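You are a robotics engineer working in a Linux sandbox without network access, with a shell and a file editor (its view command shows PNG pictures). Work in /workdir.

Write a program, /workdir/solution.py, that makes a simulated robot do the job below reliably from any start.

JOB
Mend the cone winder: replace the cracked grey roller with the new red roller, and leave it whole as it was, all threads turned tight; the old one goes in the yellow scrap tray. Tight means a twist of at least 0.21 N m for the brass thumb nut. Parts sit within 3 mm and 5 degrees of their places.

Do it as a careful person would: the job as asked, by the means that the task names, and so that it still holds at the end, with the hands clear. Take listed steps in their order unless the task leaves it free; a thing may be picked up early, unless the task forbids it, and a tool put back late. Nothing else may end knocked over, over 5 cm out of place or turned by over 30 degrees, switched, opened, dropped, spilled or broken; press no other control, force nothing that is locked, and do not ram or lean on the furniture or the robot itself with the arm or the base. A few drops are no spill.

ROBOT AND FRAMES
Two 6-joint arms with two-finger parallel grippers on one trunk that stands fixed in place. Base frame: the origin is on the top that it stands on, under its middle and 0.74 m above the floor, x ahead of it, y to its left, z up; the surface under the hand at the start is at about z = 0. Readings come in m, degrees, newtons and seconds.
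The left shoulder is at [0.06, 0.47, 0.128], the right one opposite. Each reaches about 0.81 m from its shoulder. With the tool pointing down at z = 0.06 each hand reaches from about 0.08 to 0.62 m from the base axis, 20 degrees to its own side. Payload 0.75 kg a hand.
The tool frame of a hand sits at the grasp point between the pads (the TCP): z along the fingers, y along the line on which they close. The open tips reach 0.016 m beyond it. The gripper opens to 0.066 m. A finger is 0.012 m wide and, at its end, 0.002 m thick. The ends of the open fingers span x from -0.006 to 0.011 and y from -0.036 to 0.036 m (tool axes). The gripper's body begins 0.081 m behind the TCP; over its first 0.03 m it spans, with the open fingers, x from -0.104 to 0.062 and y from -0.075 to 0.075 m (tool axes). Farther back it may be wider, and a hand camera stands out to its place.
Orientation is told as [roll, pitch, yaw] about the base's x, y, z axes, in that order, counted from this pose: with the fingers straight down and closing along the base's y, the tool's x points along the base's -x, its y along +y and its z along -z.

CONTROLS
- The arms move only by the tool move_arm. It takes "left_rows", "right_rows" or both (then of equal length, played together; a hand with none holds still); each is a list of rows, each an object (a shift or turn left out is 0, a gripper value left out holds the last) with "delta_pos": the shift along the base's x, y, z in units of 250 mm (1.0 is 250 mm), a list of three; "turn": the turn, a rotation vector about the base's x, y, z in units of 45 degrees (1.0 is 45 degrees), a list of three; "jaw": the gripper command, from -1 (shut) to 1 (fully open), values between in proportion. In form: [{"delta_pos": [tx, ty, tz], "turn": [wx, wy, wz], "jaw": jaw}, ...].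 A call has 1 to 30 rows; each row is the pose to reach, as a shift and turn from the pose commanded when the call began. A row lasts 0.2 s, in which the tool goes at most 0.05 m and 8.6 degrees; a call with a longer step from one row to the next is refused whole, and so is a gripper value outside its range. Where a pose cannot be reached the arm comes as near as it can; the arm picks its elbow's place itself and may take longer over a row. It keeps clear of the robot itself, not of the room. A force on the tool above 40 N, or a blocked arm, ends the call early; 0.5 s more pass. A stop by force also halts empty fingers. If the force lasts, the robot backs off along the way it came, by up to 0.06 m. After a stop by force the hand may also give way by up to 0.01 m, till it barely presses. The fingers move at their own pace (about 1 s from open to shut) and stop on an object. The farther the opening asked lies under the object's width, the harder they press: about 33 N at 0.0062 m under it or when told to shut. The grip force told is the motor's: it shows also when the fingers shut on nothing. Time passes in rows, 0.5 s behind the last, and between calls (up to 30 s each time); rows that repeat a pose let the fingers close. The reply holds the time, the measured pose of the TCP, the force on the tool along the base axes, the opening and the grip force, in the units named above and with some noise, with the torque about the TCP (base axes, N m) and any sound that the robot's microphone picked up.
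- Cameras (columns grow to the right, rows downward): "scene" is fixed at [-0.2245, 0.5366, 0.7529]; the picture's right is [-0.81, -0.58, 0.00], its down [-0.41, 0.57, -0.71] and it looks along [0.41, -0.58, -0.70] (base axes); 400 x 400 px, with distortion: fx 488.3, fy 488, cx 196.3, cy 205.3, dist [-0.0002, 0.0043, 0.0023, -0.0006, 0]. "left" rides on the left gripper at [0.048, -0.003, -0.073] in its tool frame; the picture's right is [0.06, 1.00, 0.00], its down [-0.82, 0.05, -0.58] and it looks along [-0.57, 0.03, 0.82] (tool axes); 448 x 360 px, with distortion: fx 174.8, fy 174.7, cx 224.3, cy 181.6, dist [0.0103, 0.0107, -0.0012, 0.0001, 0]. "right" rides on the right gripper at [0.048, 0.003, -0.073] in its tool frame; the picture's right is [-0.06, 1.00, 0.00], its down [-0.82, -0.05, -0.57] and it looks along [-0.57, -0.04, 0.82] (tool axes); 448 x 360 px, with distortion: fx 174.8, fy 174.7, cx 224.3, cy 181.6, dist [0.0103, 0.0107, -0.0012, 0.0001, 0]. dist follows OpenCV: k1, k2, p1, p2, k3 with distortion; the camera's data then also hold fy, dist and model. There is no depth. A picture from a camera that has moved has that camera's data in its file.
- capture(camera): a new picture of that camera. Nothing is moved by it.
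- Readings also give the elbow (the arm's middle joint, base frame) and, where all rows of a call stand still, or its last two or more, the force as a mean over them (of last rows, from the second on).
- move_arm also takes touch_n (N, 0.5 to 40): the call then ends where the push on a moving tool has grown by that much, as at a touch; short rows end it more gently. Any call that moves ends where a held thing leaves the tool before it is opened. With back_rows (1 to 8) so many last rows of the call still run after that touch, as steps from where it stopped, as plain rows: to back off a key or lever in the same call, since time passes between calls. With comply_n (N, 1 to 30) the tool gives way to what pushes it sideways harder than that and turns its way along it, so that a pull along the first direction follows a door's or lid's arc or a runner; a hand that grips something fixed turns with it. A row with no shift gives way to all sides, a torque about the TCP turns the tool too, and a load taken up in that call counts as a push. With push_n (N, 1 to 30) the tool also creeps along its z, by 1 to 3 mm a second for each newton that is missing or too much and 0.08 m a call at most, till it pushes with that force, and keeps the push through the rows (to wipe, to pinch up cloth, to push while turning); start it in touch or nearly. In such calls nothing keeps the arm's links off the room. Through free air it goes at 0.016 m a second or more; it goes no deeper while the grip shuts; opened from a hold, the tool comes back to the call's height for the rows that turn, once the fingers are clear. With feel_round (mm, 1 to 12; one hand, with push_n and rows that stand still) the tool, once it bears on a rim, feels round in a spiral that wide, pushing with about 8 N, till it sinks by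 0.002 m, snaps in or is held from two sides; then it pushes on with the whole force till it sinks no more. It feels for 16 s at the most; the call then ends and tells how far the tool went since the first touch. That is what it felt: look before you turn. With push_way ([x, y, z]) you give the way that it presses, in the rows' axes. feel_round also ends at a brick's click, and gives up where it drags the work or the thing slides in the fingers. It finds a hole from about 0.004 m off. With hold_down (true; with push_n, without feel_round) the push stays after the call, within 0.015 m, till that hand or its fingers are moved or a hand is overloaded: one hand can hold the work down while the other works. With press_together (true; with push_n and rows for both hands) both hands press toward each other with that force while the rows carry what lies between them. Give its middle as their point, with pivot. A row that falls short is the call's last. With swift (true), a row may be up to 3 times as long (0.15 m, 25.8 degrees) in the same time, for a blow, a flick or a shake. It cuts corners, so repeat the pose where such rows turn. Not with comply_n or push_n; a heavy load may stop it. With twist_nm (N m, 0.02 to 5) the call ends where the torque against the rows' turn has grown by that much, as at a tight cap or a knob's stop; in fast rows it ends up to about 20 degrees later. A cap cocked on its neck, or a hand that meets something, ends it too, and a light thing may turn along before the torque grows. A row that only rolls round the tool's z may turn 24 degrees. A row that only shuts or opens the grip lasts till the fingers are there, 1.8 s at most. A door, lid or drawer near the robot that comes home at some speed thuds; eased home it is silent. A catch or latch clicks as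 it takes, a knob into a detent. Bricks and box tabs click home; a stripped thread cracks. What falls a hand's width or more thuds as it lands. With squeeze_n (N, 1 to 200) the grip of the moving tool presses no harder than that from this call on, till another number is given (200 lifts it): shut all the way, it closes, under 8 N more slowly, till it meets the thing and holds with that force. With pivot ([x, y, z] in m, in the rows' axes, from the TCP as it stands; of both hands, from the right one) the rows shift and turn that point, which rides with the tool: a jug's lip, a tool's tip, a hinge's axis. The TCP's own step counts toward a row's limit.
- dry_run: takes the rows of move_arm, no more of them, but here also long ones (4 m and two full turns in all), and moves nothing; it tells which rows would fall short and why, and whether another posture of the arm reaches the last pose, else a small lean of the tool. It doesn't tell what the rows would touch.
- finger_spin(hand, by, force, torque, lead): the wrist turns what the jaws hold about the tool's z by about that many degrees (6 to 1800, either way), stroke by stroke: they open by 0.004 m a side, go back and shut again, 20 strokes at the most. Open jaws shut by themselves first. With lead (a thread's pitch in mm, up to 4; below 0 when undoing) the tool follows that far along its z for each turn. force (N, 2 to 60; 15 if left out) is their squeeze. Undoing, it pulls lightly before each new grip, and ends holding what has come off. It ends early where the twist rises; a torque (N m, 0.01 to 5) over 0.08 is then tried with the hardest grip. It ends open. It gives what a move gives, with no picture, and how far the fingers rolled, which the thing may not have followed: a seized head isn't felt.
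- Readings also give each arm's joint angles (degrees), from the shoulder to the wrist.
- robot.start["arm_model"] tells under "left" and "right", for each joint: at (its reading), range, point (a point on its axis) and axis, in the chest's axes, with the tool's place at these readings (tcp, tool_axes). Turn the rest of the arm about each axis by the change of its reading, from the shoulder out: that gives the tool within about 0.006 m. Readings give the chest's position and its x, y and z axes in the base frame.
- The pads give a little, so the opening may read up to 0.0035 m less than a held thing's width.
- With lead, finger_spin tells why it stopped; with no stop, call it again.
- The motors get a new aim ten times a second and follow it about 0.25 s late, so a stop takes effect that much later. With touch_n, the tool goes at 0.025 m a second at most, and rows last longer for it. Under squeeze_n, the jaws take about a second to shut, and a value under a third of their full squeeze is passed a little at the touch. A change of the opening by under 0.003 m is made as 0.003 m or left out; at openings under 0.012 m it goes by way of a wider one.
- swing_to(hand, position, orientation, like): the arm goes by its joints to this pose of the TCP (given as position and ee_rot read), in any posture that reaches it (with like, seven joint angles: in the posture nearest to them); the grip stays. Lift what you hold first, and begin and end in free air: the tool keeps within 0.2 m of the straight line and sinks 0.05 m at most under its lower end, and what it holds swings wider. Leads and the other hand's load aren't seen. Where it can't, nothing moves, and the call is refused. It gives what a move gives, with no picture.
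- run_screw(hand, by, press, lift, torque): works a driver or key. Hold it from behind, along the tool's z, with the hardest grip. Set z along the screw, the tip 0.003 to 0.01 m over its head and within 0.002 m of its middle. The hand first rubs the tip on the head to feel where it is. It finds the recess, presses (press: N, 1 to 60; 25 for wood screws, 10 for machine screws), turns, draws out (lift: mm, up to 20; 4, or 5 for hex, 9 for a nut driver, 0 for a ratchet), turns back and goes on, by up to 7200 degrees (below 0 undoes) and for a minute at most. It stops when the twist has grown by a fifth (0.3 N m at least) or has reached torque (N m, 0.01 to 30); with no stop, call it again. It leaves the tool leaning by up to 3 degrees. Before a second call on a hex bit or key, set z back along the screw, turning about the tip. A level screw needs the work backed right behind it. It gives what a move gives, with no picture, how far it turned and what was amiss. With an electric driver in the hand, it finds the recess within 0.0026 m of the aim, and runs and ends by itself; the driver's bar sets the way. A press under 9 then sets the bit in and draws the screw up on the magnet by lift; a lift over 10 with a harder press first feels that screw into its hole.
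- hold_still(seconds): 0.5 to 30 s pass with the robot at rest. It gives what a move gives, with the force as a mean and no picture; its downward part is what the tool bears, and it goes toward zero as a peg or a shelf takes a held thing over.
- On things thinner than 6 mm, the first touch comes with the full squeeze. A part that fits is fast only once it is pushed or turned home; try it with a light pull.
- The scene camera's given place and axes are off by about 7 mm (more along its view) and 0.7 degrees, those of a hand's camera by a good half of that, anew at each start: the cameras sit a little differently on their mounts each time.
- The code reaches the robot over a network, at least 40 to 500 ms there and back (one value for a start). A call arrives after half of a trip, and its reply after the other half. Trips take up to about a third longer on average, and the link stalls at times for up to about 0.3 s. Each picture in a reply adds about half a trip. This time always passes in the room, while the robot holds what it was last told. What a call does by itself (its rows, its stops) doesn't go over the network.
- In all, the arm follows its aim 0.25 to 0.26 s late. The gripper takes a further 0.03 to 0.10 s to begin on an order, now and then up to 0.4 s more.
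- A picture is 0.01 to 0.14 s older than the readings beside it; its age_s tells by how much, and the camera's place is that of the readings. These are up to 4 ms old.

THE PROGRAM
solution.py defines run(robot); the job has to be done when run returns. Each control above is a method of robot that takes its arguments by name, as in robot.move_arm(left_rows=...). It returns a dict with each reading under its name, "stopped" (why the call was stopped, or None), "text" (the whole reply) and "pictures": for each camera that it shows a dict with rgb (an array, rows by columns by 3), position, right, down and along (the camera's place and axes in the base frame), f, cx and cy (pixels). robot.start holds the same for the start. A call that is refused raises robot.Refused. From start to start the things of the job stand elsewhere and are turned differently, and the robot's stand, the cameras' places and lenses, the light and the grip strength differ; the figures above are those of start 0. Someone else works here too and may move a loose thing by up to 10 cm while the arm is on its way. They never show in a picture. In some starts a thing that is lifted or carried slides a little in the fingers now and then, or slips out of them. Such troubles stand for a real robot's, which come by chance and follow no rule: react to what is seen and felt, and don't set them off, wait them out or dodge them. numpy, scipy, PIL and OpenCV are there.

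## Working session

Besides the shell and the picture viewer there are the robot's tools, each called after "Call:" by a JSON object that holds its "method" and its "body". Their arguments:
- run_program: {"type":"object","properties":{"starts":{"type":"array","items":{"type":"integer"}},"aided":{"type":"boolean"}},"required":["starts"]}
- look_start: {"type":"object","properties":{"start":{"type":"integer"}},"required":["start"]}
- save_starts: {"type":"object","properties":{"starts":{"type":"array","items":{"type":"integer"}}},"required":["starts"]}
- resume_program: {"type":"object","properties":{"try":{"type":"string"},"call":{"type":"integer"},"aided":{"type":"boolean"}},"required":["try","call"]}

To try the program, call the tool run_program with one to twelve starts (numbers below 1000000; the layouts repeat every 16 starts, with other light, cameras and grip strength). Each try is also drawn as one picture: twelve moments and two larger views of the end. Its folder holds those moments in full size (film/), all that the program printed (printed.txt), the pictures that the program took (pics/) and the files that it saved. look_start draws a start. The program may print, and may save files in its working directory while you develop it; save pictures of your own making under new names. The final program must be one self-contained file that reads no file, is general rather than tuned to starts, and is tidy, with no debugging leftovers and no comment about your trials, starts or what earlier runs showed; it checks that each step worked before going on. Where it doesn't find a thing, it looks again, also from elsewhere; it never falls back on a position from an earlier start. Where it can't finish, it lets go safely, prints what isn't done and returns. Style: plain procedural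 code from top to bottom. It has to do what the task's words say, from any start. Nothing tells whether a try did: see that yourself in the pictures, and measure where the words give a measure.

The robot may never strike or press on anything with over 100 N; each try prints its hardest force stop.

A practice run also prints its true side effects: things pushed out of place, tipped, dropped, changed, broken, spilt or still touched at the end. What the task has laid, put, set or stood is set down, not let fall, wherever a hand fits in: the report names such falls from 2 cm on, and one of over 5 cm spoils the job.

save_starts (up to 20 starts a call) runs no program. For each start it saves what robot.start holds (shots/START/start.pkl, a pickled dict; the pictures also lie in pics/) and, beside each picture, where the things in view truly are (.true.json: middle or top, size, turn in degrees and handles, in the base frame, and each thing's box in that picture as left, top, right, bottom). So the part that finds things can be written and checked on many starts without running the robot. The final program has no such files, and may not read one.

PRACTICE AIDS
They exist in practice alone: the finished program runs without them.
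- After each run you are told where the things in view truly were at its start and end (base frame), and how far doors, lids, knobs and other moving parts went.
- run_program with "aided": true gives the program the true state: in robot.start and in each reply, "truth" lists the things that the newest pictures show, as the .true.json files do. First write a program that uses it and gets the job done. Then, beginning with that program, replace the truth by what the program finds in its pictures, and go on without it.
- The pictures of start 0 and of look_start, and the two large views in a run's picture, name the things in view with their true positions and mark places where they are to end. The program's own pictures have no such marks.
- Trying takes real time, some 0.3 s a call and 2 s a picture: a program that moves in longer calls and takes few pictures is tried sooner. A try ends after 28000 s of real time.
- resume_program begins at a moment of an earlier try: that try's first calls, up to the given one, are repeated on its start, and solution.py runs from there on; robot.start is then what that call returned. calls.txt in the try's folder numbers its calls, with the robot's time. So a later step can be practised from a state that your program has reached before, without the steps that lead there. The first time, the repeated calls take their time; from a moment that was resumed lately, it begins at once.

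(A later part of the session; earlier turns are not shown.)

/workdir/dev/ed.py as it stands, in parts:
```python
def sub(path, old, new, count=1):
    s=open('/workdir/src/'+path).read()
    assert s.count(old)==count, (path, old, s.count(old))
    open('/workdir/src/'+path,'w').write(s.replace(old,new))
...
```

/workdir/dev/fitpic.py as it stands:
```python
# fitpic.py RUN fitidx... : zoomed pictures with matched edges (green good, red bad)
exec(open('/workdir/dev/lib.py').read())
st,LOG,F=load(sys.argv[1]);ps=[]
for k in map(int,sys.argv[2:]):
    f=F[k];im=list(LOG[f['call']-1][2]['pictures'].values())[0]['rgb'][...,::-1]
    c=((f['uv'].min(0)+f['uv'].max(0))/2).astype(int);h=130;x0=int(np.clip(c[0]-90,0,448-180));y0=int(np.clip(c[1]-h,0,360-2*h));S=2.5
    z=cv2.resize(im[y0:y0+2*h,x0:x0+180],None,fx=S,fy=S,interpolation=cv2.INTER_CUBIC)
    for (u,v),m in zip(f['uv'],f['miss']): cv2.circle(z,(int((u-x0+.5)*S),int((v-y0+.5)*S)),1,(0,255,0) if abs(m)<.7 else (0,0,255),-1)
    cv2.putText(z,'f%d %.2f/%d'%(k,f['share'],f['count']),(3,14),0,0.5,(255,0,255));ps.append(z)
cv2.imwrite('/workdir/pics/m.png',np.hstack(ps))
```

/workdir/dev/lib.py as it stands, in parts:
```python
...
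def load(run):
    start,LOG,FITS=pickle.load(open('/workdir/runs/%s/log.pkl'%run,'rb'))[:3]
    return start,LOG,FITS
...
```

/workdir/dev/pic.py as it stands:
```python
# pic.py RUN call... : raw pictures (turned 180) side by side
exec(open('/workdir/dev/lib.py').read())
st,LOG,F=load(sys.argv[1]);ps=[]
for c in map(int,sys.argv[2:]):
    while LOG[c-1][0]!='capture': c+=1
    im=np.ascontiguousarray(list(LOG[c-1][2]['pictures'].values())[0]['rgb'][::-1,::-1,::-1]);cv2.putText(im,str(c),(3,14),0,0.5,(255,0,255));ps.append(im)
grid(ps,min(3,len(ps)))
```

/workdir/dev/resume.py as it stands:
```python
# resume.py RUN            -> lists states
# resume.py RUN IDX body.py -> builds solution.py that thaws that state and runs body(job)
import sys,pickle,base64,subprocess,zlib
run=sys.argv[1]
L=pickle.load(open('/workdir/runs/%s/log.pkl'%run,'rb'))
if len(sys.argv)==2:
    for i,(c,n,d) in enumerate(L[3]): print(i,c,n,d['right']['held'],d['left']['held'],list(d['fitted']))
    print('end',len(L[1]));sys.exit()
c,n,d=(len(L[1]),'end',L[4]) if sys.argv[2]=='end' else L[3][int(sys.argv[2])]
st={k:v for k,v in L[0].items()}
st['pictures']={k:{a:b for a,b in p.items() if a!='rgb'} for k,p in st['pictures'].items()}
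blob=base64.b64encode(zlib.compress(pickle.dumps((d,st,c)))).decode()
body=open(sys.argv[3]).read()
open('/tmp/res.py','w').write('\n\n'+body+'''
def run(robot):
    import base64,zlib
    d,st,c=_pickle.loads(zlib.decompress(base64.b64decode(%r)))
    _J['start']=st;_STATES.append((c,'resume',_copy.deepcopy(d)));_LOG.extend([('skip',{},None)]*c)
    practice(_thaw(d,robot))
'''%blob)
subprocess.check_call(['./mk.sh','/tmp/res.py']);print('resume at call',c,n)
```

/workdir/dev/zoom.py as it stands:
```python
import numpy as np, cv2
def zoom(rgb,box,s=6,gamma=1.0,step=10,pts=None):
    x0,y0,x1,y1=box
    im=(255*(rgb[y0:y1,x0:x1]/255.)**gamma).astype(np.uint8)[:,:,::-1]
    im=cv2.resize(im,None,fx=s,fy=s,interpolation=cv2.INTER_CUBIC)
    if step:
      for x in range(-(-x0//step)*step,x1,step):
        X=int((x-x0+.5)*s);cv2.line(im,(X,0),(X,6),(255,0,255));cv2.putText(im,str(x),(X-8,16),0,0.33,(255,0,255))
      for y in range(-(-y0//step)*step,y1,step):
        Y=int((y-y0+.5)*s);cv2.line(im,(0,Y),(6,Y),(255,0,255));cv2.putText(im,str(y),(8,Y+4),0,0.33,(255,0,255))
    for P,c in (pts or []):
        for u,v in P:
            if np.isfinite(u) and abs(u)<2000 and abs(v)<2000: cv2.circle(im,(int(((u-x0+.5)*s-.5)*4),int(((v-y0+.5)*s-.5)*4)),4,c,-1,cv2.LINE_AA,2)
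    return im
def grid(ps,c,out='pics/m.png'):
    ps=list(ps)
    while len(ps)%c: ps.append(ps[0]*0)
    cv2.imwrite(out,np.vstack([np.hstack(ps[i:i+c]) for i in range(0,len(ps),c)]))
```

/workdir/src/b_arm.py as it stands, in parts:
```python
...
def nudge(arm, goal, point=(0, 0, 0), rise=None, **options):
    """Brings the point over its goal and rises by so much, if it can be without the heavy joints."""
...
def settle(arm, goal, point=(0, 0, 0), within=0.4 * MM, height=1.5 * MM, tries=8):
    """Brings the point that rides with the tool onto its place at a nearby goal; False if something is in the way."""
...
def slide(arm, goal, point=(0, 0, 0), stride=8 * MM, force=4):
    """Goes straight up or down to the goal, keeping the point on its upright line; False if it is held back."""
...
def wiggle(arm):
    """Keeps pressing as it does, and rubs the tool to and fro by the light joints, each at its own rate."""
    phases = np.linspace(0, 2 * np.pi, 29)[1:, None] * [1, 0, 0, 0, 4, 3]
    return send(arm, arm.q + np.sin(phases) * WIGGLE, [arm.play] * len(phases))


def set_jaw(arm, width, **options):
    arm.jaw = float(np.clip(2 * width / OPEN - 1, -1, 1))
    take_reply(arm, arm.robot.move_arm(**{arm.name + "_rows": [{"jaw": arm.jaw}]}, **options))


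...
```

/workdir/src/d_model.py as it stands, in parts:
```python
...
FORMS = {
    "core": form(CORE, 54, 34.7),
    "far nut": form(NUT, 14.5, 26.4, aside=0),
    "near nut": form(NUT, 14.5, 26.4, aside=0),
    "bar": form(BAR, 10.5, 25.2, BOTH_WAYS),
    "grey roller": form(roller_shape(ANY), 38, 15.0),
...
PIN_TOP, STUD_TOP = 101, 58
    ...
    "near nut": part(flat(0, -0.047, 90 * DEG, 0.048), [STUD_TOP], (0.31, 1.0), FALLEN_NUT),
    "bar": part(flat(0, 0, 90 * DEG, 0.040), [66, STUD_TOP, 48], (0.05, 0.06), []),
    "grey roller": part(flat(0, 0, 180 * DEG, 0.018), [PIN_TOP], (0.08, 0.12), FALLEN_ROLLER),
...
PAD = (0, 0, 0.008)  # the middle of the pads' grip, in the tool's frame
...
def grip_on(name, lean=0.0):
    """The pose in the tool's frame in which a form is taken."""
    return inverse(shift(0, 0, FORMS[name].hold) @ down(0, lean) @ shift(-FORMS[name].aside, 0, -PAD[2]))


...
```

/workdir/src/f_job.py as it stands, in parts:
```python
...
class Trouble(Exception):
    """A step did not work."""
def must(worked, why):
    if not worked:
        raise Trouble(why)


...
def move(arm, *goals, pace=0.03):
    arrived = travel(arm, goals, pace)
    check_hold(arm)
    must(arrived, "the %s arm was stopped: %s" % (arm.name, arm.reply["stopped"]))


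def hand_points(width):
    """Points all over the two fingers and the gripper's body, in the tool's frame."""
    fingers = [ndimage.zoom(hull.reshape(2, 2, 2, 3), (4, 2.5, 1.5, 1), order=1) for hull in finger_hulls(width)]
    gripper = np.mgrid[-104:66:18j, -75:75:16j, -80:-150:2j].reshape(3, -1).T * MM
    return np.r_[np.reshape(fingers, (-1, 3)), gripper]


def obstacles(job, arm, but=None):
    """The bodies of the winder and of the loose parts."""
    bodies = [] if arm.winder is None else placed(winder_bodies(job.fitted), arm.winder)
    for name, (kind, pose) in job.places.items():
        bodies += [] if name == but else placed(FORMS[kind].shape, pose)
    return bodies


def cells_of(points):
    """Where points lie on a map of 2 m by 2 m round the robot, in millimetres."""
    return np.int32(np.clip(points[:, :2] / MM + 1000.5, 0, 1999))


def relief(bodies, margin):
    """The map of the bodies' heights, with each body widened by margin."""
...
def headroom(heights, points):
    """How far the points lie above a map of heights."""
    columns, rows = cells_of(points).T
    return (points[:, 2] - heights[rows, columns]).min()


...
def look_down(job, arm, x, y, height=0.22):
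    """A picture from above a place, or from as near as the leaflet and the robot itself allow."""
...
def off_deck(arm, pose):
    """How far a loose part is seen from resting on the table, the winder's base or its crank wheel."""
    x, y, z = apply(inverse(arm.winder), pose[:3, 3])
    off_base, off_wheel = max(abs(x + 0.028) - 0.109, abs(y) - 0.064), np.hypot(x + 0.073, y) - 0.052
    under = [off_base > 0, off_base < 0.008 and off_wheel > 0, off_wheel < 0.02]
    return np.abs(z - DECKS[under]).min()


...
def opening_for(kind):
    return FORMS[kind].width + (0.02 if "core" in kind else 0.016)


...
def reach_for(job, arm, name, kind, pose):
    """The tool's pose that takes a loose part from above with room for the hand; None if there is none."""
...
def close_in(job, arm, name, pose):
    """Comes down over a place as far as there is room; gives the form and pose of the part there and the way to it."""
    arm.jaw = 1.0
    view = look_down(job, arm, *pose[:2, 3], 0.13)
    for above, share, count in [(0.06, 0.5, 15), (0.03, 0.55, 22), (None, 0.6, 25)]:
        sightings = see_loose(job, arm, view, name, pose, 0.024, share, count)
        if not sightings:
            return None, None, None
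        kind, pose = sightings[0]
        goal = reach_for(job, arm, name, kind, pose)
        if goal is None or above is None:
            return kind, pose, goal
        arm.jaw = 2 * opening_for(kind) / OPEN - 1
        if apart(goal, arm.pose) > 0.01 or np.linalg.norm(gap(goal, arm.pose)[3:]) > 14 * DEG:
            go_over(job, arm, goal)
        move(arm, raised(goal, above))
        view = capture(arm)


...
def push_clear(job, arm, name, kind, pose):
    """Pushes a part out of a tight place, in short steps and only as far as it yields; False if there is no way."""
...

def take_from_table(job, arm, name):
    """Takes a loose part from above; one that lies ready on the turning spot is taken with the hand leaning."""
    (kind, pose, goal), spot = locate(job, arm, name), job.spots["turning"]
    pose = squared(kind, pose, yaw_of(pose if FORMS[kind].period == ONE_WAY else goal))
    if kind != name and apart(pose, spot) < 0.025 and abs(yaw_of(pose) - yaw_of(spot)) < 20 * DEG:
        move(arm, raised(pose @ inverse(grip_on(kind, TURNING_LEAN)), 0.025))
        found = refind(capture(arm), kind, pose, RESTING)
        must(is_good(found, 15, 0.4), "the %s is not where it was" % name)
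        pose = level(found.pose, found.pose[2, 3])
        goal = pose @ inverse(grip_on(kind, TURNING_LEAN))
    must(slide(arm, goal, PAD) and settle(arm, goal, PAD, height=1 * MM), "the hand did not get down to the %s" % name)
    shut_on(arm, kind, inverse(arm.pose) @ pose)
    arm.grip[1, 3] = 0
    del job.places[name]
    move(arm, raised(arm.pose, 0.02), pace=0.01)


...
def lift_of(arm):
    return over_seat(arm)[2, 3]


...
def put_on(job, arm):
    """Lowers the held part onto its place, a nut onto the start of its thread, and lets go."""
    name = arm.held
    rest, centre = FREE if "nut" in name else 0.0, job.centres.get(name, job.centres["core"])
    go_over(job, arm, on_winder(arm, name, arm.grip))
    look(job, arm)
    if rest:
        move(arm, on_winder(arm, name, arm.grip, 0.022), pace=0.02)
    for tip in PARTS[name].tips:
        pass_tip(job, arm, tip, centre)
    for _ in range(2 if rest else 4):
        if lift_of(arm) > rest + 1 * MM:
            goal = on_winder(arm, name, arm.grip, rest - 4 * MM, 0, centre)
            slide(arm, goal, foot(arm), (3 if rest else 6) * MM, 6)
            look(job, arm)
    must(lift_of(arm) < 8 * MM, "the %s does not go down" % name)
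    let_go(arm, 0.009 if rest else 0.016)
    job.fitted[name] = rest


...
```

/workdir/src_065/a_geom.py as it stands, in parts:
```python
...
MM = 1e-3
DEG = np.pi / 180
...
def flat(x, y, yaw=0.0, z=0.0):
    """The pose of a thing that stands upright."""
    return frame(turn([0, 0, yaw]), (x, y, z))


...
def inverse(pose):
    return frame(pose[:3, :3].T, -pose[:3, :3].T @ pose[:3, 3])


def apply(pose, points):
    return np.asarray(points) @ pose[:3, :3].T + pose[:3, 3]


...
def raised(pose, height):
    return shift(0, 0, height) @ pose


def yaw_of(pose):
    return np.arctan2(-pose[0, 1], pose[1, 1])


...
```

```bash
cd /workdir && cat > /tmp/e.py <<'E'
exec(open('/workdir/dev/ed.py').read())
sub('d_model.py','[66, STUD_TOP, 48]','[66, STUD_TOP]')
sub('f_job.py','''    for _ in range(2 if rest else 4):
        if lift_of(arm) > rest + 1 * MM:
''','''    for attempt in range(2 if rest else 5):
        if lift_of(arm) > rest + 1 * MM:
            if attempt and not rest:  # it may be caught on a shoulder
                wiggle(arm)
''')
E
python3 /tmp/e.py; awk '$1>=230' runs/070_start68/trace.txt | sed -E 's/look f[0-9]+ //; s/W \[[^]]*\]//' | cut -c1-170 | head -120
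```

```text
 232    slide True [-0.1 -0.4 1.0 | 0.4 -0.0 0.2] w 25.2 F [-5 -8 -7] b 0.0 Tz -0.04
 233    0.99/125  held 0.87/59 grip [0.5 -0.1 -4.9 | 0.4 0.7 0.2] seat [-0.5 0.6 9.7 | -0.4 -0.0 -0.1]
 234  set_down ['far nut']
 235   !! move_arm t=455.2 stopped=stopped in row 7 (right hand): the held thing left the tool; the commanded pose is now the measured one stopped in row 7 (right hand): 
 235   XX go_over: the far nut slipped
 235 recover ['far nut']
 238  0.94/231 
 240  0.95/268 
 240  seat far nut f140 0.28/21 False
 240 park ['far nut']
 240  take_from_table ['far nut']
 240   locate ['far nut']
 240    close_in ['far nut']
 242     loose  none, best ['f231 0.43/18 [222 -56  37]', 'f238 0.43/18 [222 -56  37]']
 245    loose far nut [237 -70  11] 0 f336 1.00/51; upturned nut [237 -70  12] 1 f354 0.91/52 
 245    close_in ['far nut']
 247     loose far nut [236 -72  12] 0 f426 0.91/43; far nut [237 -71   5] 0 f420 0.96/44 
 248     reach yaw 66 tilt 0
 251     loose far nut [241 -65   6] 3 f563 0.84/52; upturned nut [237 -70  12] 0 f583 0.67/52 
 251     no reach
 254    loose upturned nut [237 -71  11] 0 f722 0.68/49; far nut [239 -71   3] 0 f698 0.76/47 
 256    loose far nut [239 -68   2] 0 f788 0.67/16; far nut [236 -73  13] 0 f794 0.56/14 
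 256    close_in ['far nut']
 258     loose  none, best ['f932 0.74/28 [133  46   1]', 'f939 0.56/22 [134  45  12]']
 260    loose nut on its rim [237 -78  12] 90 f1031 0.95/18; nut on its rim [238 -71   4] 84 f1025 1.00/18 
 260    close_in ['far nut']
 262     loose  none, best ['f1075 0.52/15 [ 138 -341    2]', 'f1081 0.52/15 [ 137 -341    2]']
 264    loose  none, best ['f1087 0.00/0 [ 330 -500    2]', 'f1088 0.00/0 [ 196 -282    2]']
 264    push_clear ['far nut', 'far nut']
 264    pushed False from [241. -65.   6.] to [231. -35.   0.] tool yaw 90 axis [-0.01 -0.17]
 264    XX locate: the far nut is not to be seen within reach
 264 recover ['far nut']
 264 park ['far nut']
 264  take_from_table ['far nut']
 264   locate ['far nut']
 264    close_in ['far nut']
 267     loose  none, best ['f1147 0.52/16 [230 -51   4]', 'f1159 0.54/15 [236 -45   2]']
 270    loose far nut [237 -71  10] 0 f1312 0.98/49; upturned nut [237 -71  12] 0 f1330 0.91/52 
 270    close_in ['far nut']
 272     loose far nut [236 -71  12] 0 f1401 0.96/45; far nut [236 -71  12] 0 f1402 0.94/44 
 273     reach yaw 66 tilt 0
 276     loose far nut [240 -65   6] 0 f1547 0.84/52; upturned nut [237 -70  12] 0 f1559 0.72/56 
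 276     no reach
 279    loose upturned nut [239 -71   6] 0 f1692 0.71/51; upturned nut [238 -71  12] 0 f1698 0.67/48 
 281    loose far nut [236 -73  13] 0 f1770 0.68/17; far nut [239 -68   1] 0 f1764 0.72/18 
 283    loose far nut [237 -77  15] 0 f1860 0.86/24; nut on its rim [238 -71   5] 85 f1908 1.00/18 
 283    close_in ['far nut']
 285     loose  none, best ['f1969 0.51/40 [198  88  11]', 'f1984 0.49/39 [198  90  11]']
 285    close_in ['far nut']
 287     loose nut on its rim [ 138 -341    2] 142 f2109 0.52/15; nut on its rim [ 138 -341    2] 142 f2102 0.52/15 
 299     no reach
 301    loose  none, best ['f2112 0.00/0 [ 330 -500    2]', 'f2113 0.00/0 [ 194 -282    2]']
 301    push_clear ['far nut', 'far nut']
 301    pushed False from [240. -65.   6.] to [231. -35.   0.] tool yaw 90 axis [-0.02 -0.17]
 301    push_clear ['far nut', 'nut on its rim']
 341    pushed False from [ 138. -341.    2.] to [231. -35.   0.] tool yaw 90 axis [-0.02 -0.17]
 341    XX locate: the far nut is not to be seen within reach
 341 recover ['far nut']
 341 park ['far nut']
 341  take_from_table ['far nut']
 341   locate ['far nut']
 341    close_in ['far nut']
 344     loose  none, best ['f2244 0.49/19 [232 -50  35]', 'f2305 0.68/13 [222 -49  13]']
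 347    loose far nut [237 -71  11] 0 f2337 1.00/52; upturned nut [237 -71  12] 0 f2355 0.88/52 
 347    close_in ['far nut']
 349     loose far nut [237 -71  12] 0 f2426 0.94/44; far nut [237 -71  12] 0 f2427 0.94/44 
 352     loose upturned nut [237 -71  14] -1 f2583 0.73/57; upturned nut [237 -71  14] -1 f2584 0.71/55 
 353     reach yaw 66 tilt 0
 357     loose upturned nut [237 -71  16] 2 f2778 0.79/76; upturned nut [237 -71  14] 1 f2772 0.73/69 
 358     reach yaw 66 tilt 0
 362   slide False [-0.3 0.2 -3.9 | 0.2 0.1 -0.1] w 41.8 F [ 1  2 13] b 7.3 Tz 0.14
 362   XX take_from_table: the hand did not get down to the far nut
 362 recover ['far nut']
 365  0.94/225 
 367  0.94/268 
 367  seat far nut f2893 0.18/14 False
 367 park ['far nut']
 367  take_from_table ['far nut']
 367   locate ['far nut']
 367    close_in ['far nut']
 369     loose upturned nut [237 -71  13] 0 f2919 0.85/53; upturned nut [237 -71  13] 1 f2918 0.85/53 
 370     reach yaw 66 tilt 0
 373     loose upturned nut [237 -71  12] 0 f3058 0.80/63; upturned nut [237 -71  12] 0 f3057 0.80/63 
 373     no reach
 376    loose upturned nut [236 -71  14] 0 f3197 0.88/45; far nut [236 -71  13] 0 f3179 0.93/41 
 376    close_in ['far nut']
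 378     loose far nut [237 -71  12] 0 f3268 0.91/39; upturned nut [237 -71  13] 0 f3287 0.84/42 
 381     loose upturned nut [237 -71  14] 0 f3426 0.76/60; upturned nut [237 -71  14] 0 f3425 0.76/60 
 382     reach yaw 66 tilt 0
 386     loose upturned nut [236 -71  15] 1 f3620 0.77/72; upturned nut [237 -71  13] 0 f3614 0.70/66 
 387     reach yaw 66 tilt 0
 391   slide False [-0.3 0.2 -4.2 | 0.0 0.0 -0.8] w 41.8 F [ 0 -2 13] b 8.5 Tz 0.18
 391   XX take_from_table: the hand did not get down to the far nut
 391 recover ['far nut']
 394  0.95/229 
 396  0.95/270 
 396  seat far nut f3735 0.19/15 False
 396 park ['far nut']
 396  take_from_table ['far nut']
 396   locate ['far nut']
 396    close_in ['far nut']
 398     loose upturned nut [237 -71  14] 1 f3760 0.89/55; upturned nut [237 -71  14] 0 f3761 0.87/52 
 399     reach yaw 66 tilt 0
 402     loose far nut [238 -67   7] 0 f3876 0.89/59; upturned nut [237 -70  12] 1 f3899 0.73/58 
 402     no reach
 405    loose upturned nut [237 -71  14] 0 f4039 0.90/46; far nut [237 -72  12] 0 f4021 0.93/41 
 405    close_in ['far nut']
 407     loose far nut [237 -71  12] 0 f4112 0.91/40; far nut [237 -71  12] 0 f4111 0.91/40 
 410     loose upturned nut [237 -71  14] 0 f4268 0.69/54; upturned nut [237 -71  14] 0 f4267 0.69/54 
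 411     reach yaw 66 tilt 0
 415     loose upturned nut [237 -71  13] 0 f4456 0.72/68; upturned nut [237 -71  15] 0 f4462 0.71/67 
 416     reach yaw 66 tilt 0
 420   slide False [0.2 0.6 -5.3 | -0.2 0.0 -0.6] w 41.5 F [ 4  1 18] b 12.3 Tz 0.34
 420   XX take_from_table: the hand did not get down to the far nut
 420 give_up ['far nut']
 420  retire 
```

```bash
cd /workdir && python3 dev/pic.py 070_start68 240 245 247 251 352 357 && python3 dev/fitpic.py 070_start68 563 583 2778 && cp pics/m.png pics/m2.png && python3 dev/pic.py 070_start68 240 245 247 251 352 357
```

```text
(no output)
```

View /workdir/pics/m.png

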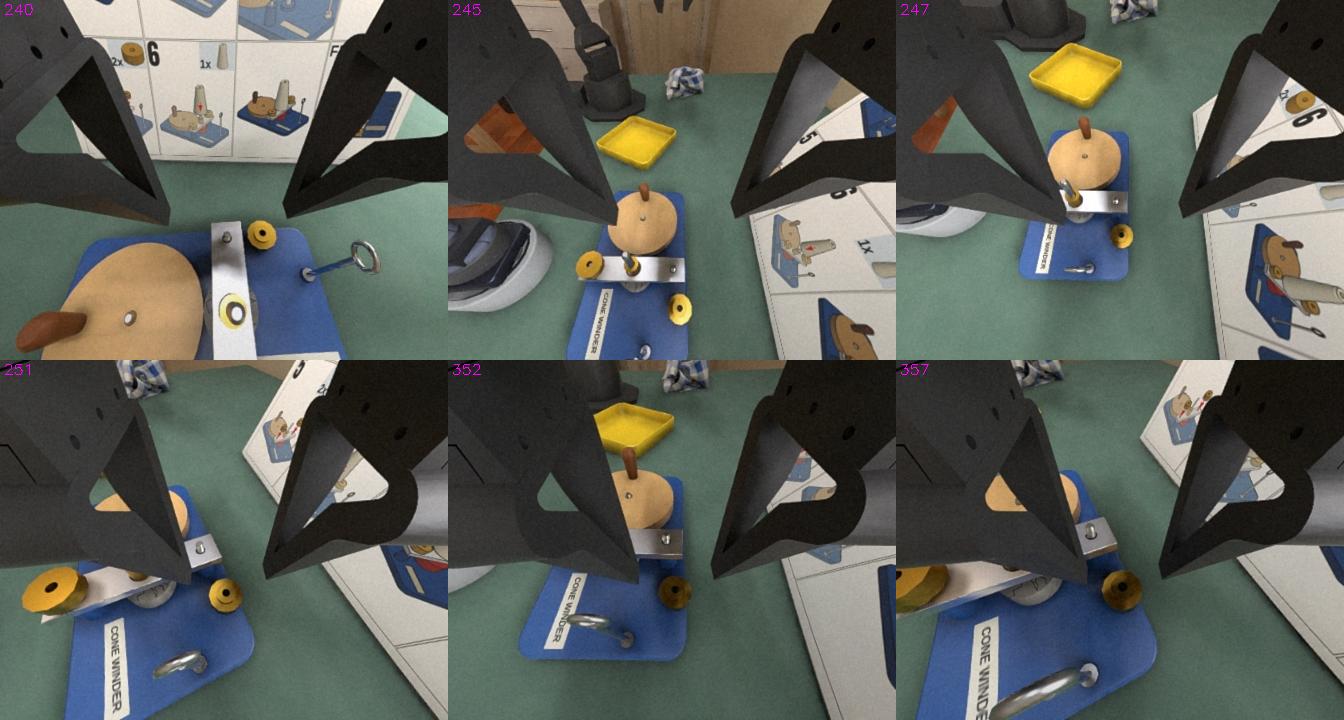

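View /workdir/pics/m2.png

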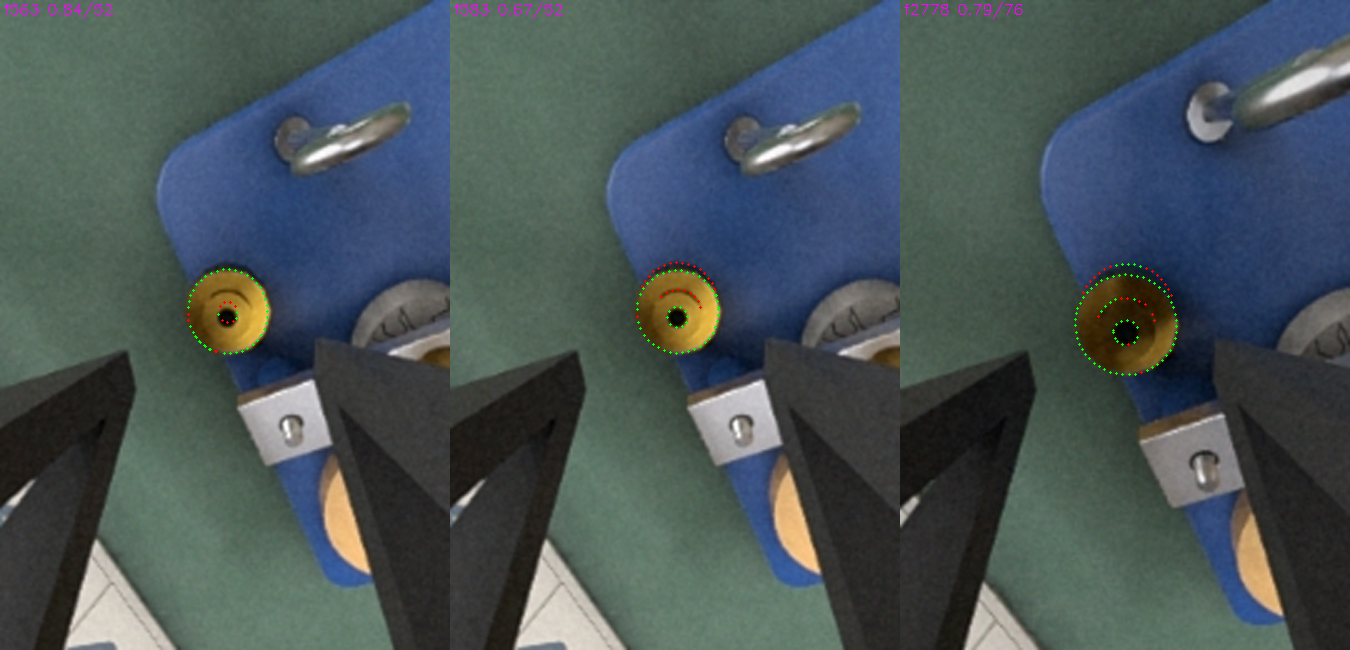

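```bash
cd /workdir && cat > /tmp/t.py <<'E'
exec(open('/workdir/dev/lib.py').read())
L=pickle.load(open('runs/070_start68/log.pkl','rb'));S=[s for s in L[3] if s[0]==362][0];d=S[2]
job=SimpleNamespace(**d);arm=SimpleNamespace(**d['right']);name='far nut';kind,pose=job.places[name]
print(kind,apply(inverse(arm.winder),pose[:3,3])*1e3, 'tool',apply(inverse(arm.winder),arm.pose[:3,3])*1e3,(yaw_of(arm.pose)-yaw_of(arm.winder))/DEG)
pts=hand_points(arm.width)
for margin in (0,0.004,0.008):
    g=relief(obstacles(job,arm,name)+arm.keep_out,margin);w=apply(arm.pose,pts);c,r=cells_of(w).T;h=w[:,2]-g[r,c]
    for k in np.argsort(h)[:4]: print(margin,'%.1f'%(h[k]*1e3),pts[k]*1e3,apply(inverse(arm.winder),w[k])*1e3)
g=relief(obstacles(job,arm,name)+arm.keep_out,0);pts=hand_points(opening_for(kind))
for lean in (0,15,-15,30,-28,40):
    print(lean,np.round([headroom(g,apply(flat(*pose[:2,3],yaw*DEG,pose[2,3])@inverse(grip_on(kind,lean*DEG)),pts))*1e3 for yaw in np.arange(-30,175,12)]))
for i in range(357,362): r=L[1][i][2];print(r.get('right_contact_force'),r.get('right_ft_torque'))
E
python3 /tmp/t.py
```

```text
upturned nut [35.35 54.67 15.07] tool [33.08 55.82 39.93] 161.03490563723886
0 3.3 [-11.29  36.76 -11.43] [10.42 24.72 51.25]
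0 3.3 [-11.29  28.83 -11.43] [12.99 32.22 51.26]
0 9.2 [-2.5 23.9 17.5] [23.02 34.04 22.38]
0 9.2 [-2.5 22.4 17.5] [23.51 35.46 22.38]
0.004 -13.2 [ -9.   56.9 -48. ] [ 5.88  4.91 87.79]
0.004 -10.2 [-11.25  56.9  -51.  ] [ 3.74  5.64 90.78]
0.004 -7.2 [-13.5  56.9 -54. ] [ 1.6   6.37 93.78]
0.004 -6.3 [-8.36 32.47 -1.79] [14.62 27.82 41.63]
0.008 -16.2 [-21.   56.9 -45. ] [-5.45  8.81 84.75]
0.008 -16.2 [ -6.75  56.9  -45.  ] [ 8.02  4.18 84.8 ]
0.008 -15.9 [-5.43 28.19  7.86] [18.82 30.93 32.  ]
0.008 -15.9 [-5.43 24.54  7.86] [20.   34.38 32.01]
0 [-36. -46. -29. -29. -29. -29. -20. -10.  -0. -17. -22. -36. -46. -46. -46. -46. -46. -29.]
15 [-47. -52. -35. -31. -35. -28. -18.  -8. -32. -26. -43. -52. -60. -25. -35. -42. -30. -31.]
-15 [-44. -30. -30. -44. -59. -44. -30. -13. -13. -22. -23. -21. -22. -42. -44. -47. -51. -34.]
30 [-46. -59. -66. -59. -52. -28. -26.  -0. -45. -52. -59. -66. -50. -22. -32. -28. -31. -31.]
-28 [-128.  -99.  -99. -128. -128. -103.  -74.  -31.  -16.  -20.  -41.  -36.   -3.  -32.  -41.  -45.  -57.  -64.]
40 [-42. -59. -70. -65. -59. -28. -24.  -3. -18. -59. -65. -70. -65. -65. -94. -79. -65. -50.]
None None
[2.0, 3.4, 6.8] [-0.35, 0.13, 0.03]
[2.3, 3.7, 5.6] [-0.32, 0.14, 0.03]
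[-0.4, 2.0, 5.7] [-0.2, 0.11, -0.04]
[1.3, 1.7, 13.1] [-0.05, 0.51, 0.14]
```

```bash
cd /workdir && cat > /tmp/e.py <<'E'
exec(open('/workdir/dev/ed.py').read())
sub('f_job.py','''    view = look_down(job, arm, *pose[:2, 3], 0.13)
    for above, share, count in''','''    view, goal = look_down(job, arm, *pose[:2, 3], 0.13), None
    for above, share, count in''')
sub('f_job.py','''        goal = reach_for(job, arm, name, kind, pose)
        if goal is None or above is None:''','''        way = reach_for(job, arm, name, kind, pose)
        goal = goal if way is None and above else way  # a closer look may still show room
        if goal is None or above is None:''')
sub('f_job.py','''    must(slide(arm, goal, PAD) and settle(arm, goal, PAD, height=1 * MM), "the hand did not get down to the %s" % name)
    shut_on''','''    if not get_round(arm, kind, goal):
        move(arm, raised(arm.pose, 0.03), pace=0.01)
        push_clear(job, arm, name, kind, pose)
        raise Trouble("the hand did not get down to the %s" % name)
    shut_on''')
sub('f_job.py','''def take_from_table(job, arm, name):''','''def get_round(arm, kind, goal):
    """Lowers the open fingers round a form, less widely open if they are held up; False if they still are."""
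    arrived = slide(arm, goal, PAD)
    if not arrived and arm.pose[2, 3] < goal[2, 3] + 0.015:
        nudge(arm, goal, PAD, 4 * MM)
        set_jaw(arm, FORMS[kind].width + 0.006)
        arrived = slide(arm, goal, PAD)
    return arrived and settle(arm, goal, PAD, height=1 * MM)


def take_from_table(job, arm, name):''')
sub('f_job.py','under = [off_base > 0, off_base','under = [off_base > 0.006, off_base')
E
python3 /tmp/e.py; python3 dev/resume.py 070_start68 | awk '$3=="recover"' | head -3;  dev/t/res.sh 070_start68 $(python3 dev/resume.py 070_start68 | awk '$3=="recover"{print $1; exit}') park right "far nut"
```

```text
11 235 recover far nut None ['near nut', 'bar', 'grey roller']
20 264 recover None None ['near nut', 'bar', 'grey roller']
30 341 recover None None ['near nut', 'bar', 'grey roller']
resume at call 235 recover
```

Call:
{"method": "resume_program", "body": {"try": "070_start68", "call": 235}}

```text
start 68: the program ran to its end; ended at 609 s after 127 calls; force stops 0; side effects: none; picture: runs/075_start68/film.png
truly, at the start (base frame, m): blue winder base middle [0.18, 0.004, 0.052], turned -93.0 degrees; crank wheel middle [0.182, 0.049, 0.043], turned -93.0 degrees; new red roller middle [0.122, -0.272, 0.03], turned -127.0 degrees; bridge bar middle [0.178, -0.024, 0.044], turned -93.0 degrees; cream winding core middle [0.178, -0.024, 0.099], turned -93.0 degrees; brass thumb nut middle [0.131, -0.021, 0.055], turned -93.0 degrees; brass thumb nut middle [0.225, -0.026, 0.055], turned -93.0 degrees; cracked grey roller middle [0.178, -0.024, 0.042], turned -93.0 degrees; scrap top [0.156, 0.265, 0.004], turned -122.0 degrees; cone winder leaflet middle [0.438, -0.068, 0.133], turned -99.0 degrees; yellow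 scrap tray middle [0.156, 0.265, 0.013], turned -122.0 degrees; spares board middle [0.122, -0.272, 0.003], turned -127.0 degrees
truly, at the end (base frame, m): blue winder base middle [0.179, 0.003, 0.052], turned -94.0 degrees; crank wheel middle [0.182, 0.048, 0.043], turned -94.0 degrees; new red roller middle [0.122, -0.272, 0.03], turned -127.0 degrees; bridge bar middle [0.177, -0.024, 0.044], turned -94.0 degrees; cream winding core middle [0.399, -0.553, 0.043], turned -89.0 degrees; brass thumb nut middle [0.13, -0.021, 0.055], turned -94.0 degrees; brass thumb nut middle [0.212, -0.053, 0.022], turned -161.0 degrees; cracked grey roller middle [0.177, -0.025, 0.042], turned -94.0 degrees; scrap top [0.156, 0.265, 0.004], turned -122.0 degrees; yellow scrap tray middle [0.156, 0.265, 0.013], turned -122.0 degrees; spares board middle [0.122, -0.272, 0.003], turned -127.0 degrees
 285   XX take_from_table: the hand did not get down to the far nut
Trouble the hand did not get down to the far nut
 362    XX locate: the far nut is not to be seen within reach
Trouble the far nut is not to be seen within reach
cpu 18.0 calls 362 pics 18
```

```bash
cd /workdir; wc -l src/*.py; sed -n 1,400p runs/075_start68/trace.txt | tail -80
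```

```text
   96 src/a_geom.py
  276 src/b_arm.py
  258 src/c_see.py
  169 src/d_model.py
   61 src/e_cal.py
  975 src/f_job.py
 1835 total
 235 recover ['far nut']
 238  look f0 0.95/233 W [184.8 -31.2 0.5 | -0.0 0.1 -95.0]
 240  look f1 0.93/260 W [184.7 -31.3 0.3 | 0.0 0.0 -95.0]
 240  seat far nut f7 0.19/15 False
 240 park ['far nut']
 240  take_from_table ['far nut']
 240   locate ['far nut']
 240    close_in ['far nut']
 242     loose  none, best ['f50 0.58/26 [222 -56   0]', 'f49 0.51/24 [222 -56   0]']
 245    loose upturned nut [237 -71  13] 0 f221 0.97/56; far nut [237 -71  11] 0 f203 0.98/50 
 245    close_in ['far nut']
 247     loose upturned nut [237 -71  14] 0 f311 0.96/52; upturned nut [237 -71  14] 0 f310 0.94/51 
 248     reach yaw 66 tilt 0
 251     loose upturned nut [237 -70  12] 0 f450 0.76/61; upturned nut [237 -70  12] 0 f449 0.76/61 
 252     reach yaw 66 tilt 0
 254     loose upturned nut [237 -71  14] -1 f637 0.75/72; upturned nut [237 -70  13] 0 f632 0.76/71 
 255     reach yaw 66 tilt 0
 259   slide False [0.5 -0.4 -6.6 | -0.3 -0.0 -1.0] w 41.8 F [ 2 -1 21] b 15.6 Tz 0.35
 264   slide False [0.1 0.9 -1.4 | 0.2 -0.0 -0.3] w 31.6 F [ -7 -22   7] b 9.1 Tz 0.09
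 265   push_clear ['far nut', 'upturned nut']
 275    slide True [0.0 0.6 0.4 | -0.1 0.1 -0.1] w 0.0 F [1 1 5] b 0.0 Tz 0.01
 285   pushed True from [237. -71.  14.] to [180. -71.  14.] tool yaw 168 axis [-0.26 -0.26]
 285   XX take_from_table: the hand did not get down to the far nut
 285 recover ['far nut']
 289  look f752 0.99/164 W [185.0 -31.1 0.4 | -0.0 0.1 -95.0]
 291  look f753 0.98/280 W [184.8 -31.5 0.7 | 0.0 0.0 -94.9]
 291  seat far nut f759 0.17/13 False
 291 park ['far nut']
 291  take_from_table ['far nut']
 291   locate ['far nut']
 291    close_in ['far nut']
 293     loose  none, best ['f844 0.37/23 [166 -68  32]', 'f869 0.37/23 [166 -67  31]']
 296    loose far nut [221 -58   2] 0 f949 0.82/31; far nut [219 -60  13] 0 f955 0.75/27 
 296    close_in ['far nut']
 298     loose upturned nut [219 -60  13] 0 f1062 0.93/52; upturned nut [219 -60  13] 0 f1063 0.89/50 
 298     no reach
 300    loose far nut [220 -59   3] 0 f1129 0.88/44; far nut [219 -60  11] 1 f1135 0.79/42 
 302    loose far nut [218 -64  14] 0 f1225 0.86/12; nut on its rim [221 -57   2] 80 f1274 0.90/9 
 302    close_in ['far nut']
 304     loose  none, best ['f1365 0.52/22 [135  62   1]', 'f1329 0.35/29 [127  63   1]']
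 306    loose nut on its rim [ 140 -339    2] 142 f1474 0.54/14; far nut [217 -66  15] 0 f1405 0.73/11 
 306    close_in ['far nut']
 308     loose nut on its rim [ 138 -341    2] 141 f1512 0.52/15; nut on its rim [ 138 -341    2] 141 f1506 0.52/15 
 320     no reach
 322    loose  none, best ['f1538 0.43/12 [ 397 -576    2]', 'f1541 0.36/10 [ 392 -574    2]']
 322    push_clear ['far nut', 'upturned nut']
 322    pushed False from [219. -60.  13.] to [180. -71.  14.] tool yaw 90 axis [-0.   -0.16]
 322    push_clear ['far nut', 'nut on its rim']
 362    pushed False from [ 138. -341.    2.] to [180. -71.  14.] tool yaw 90 axis [-0.   -0.16]
 362    XX locate: the far nut is not to be seen within reach
```

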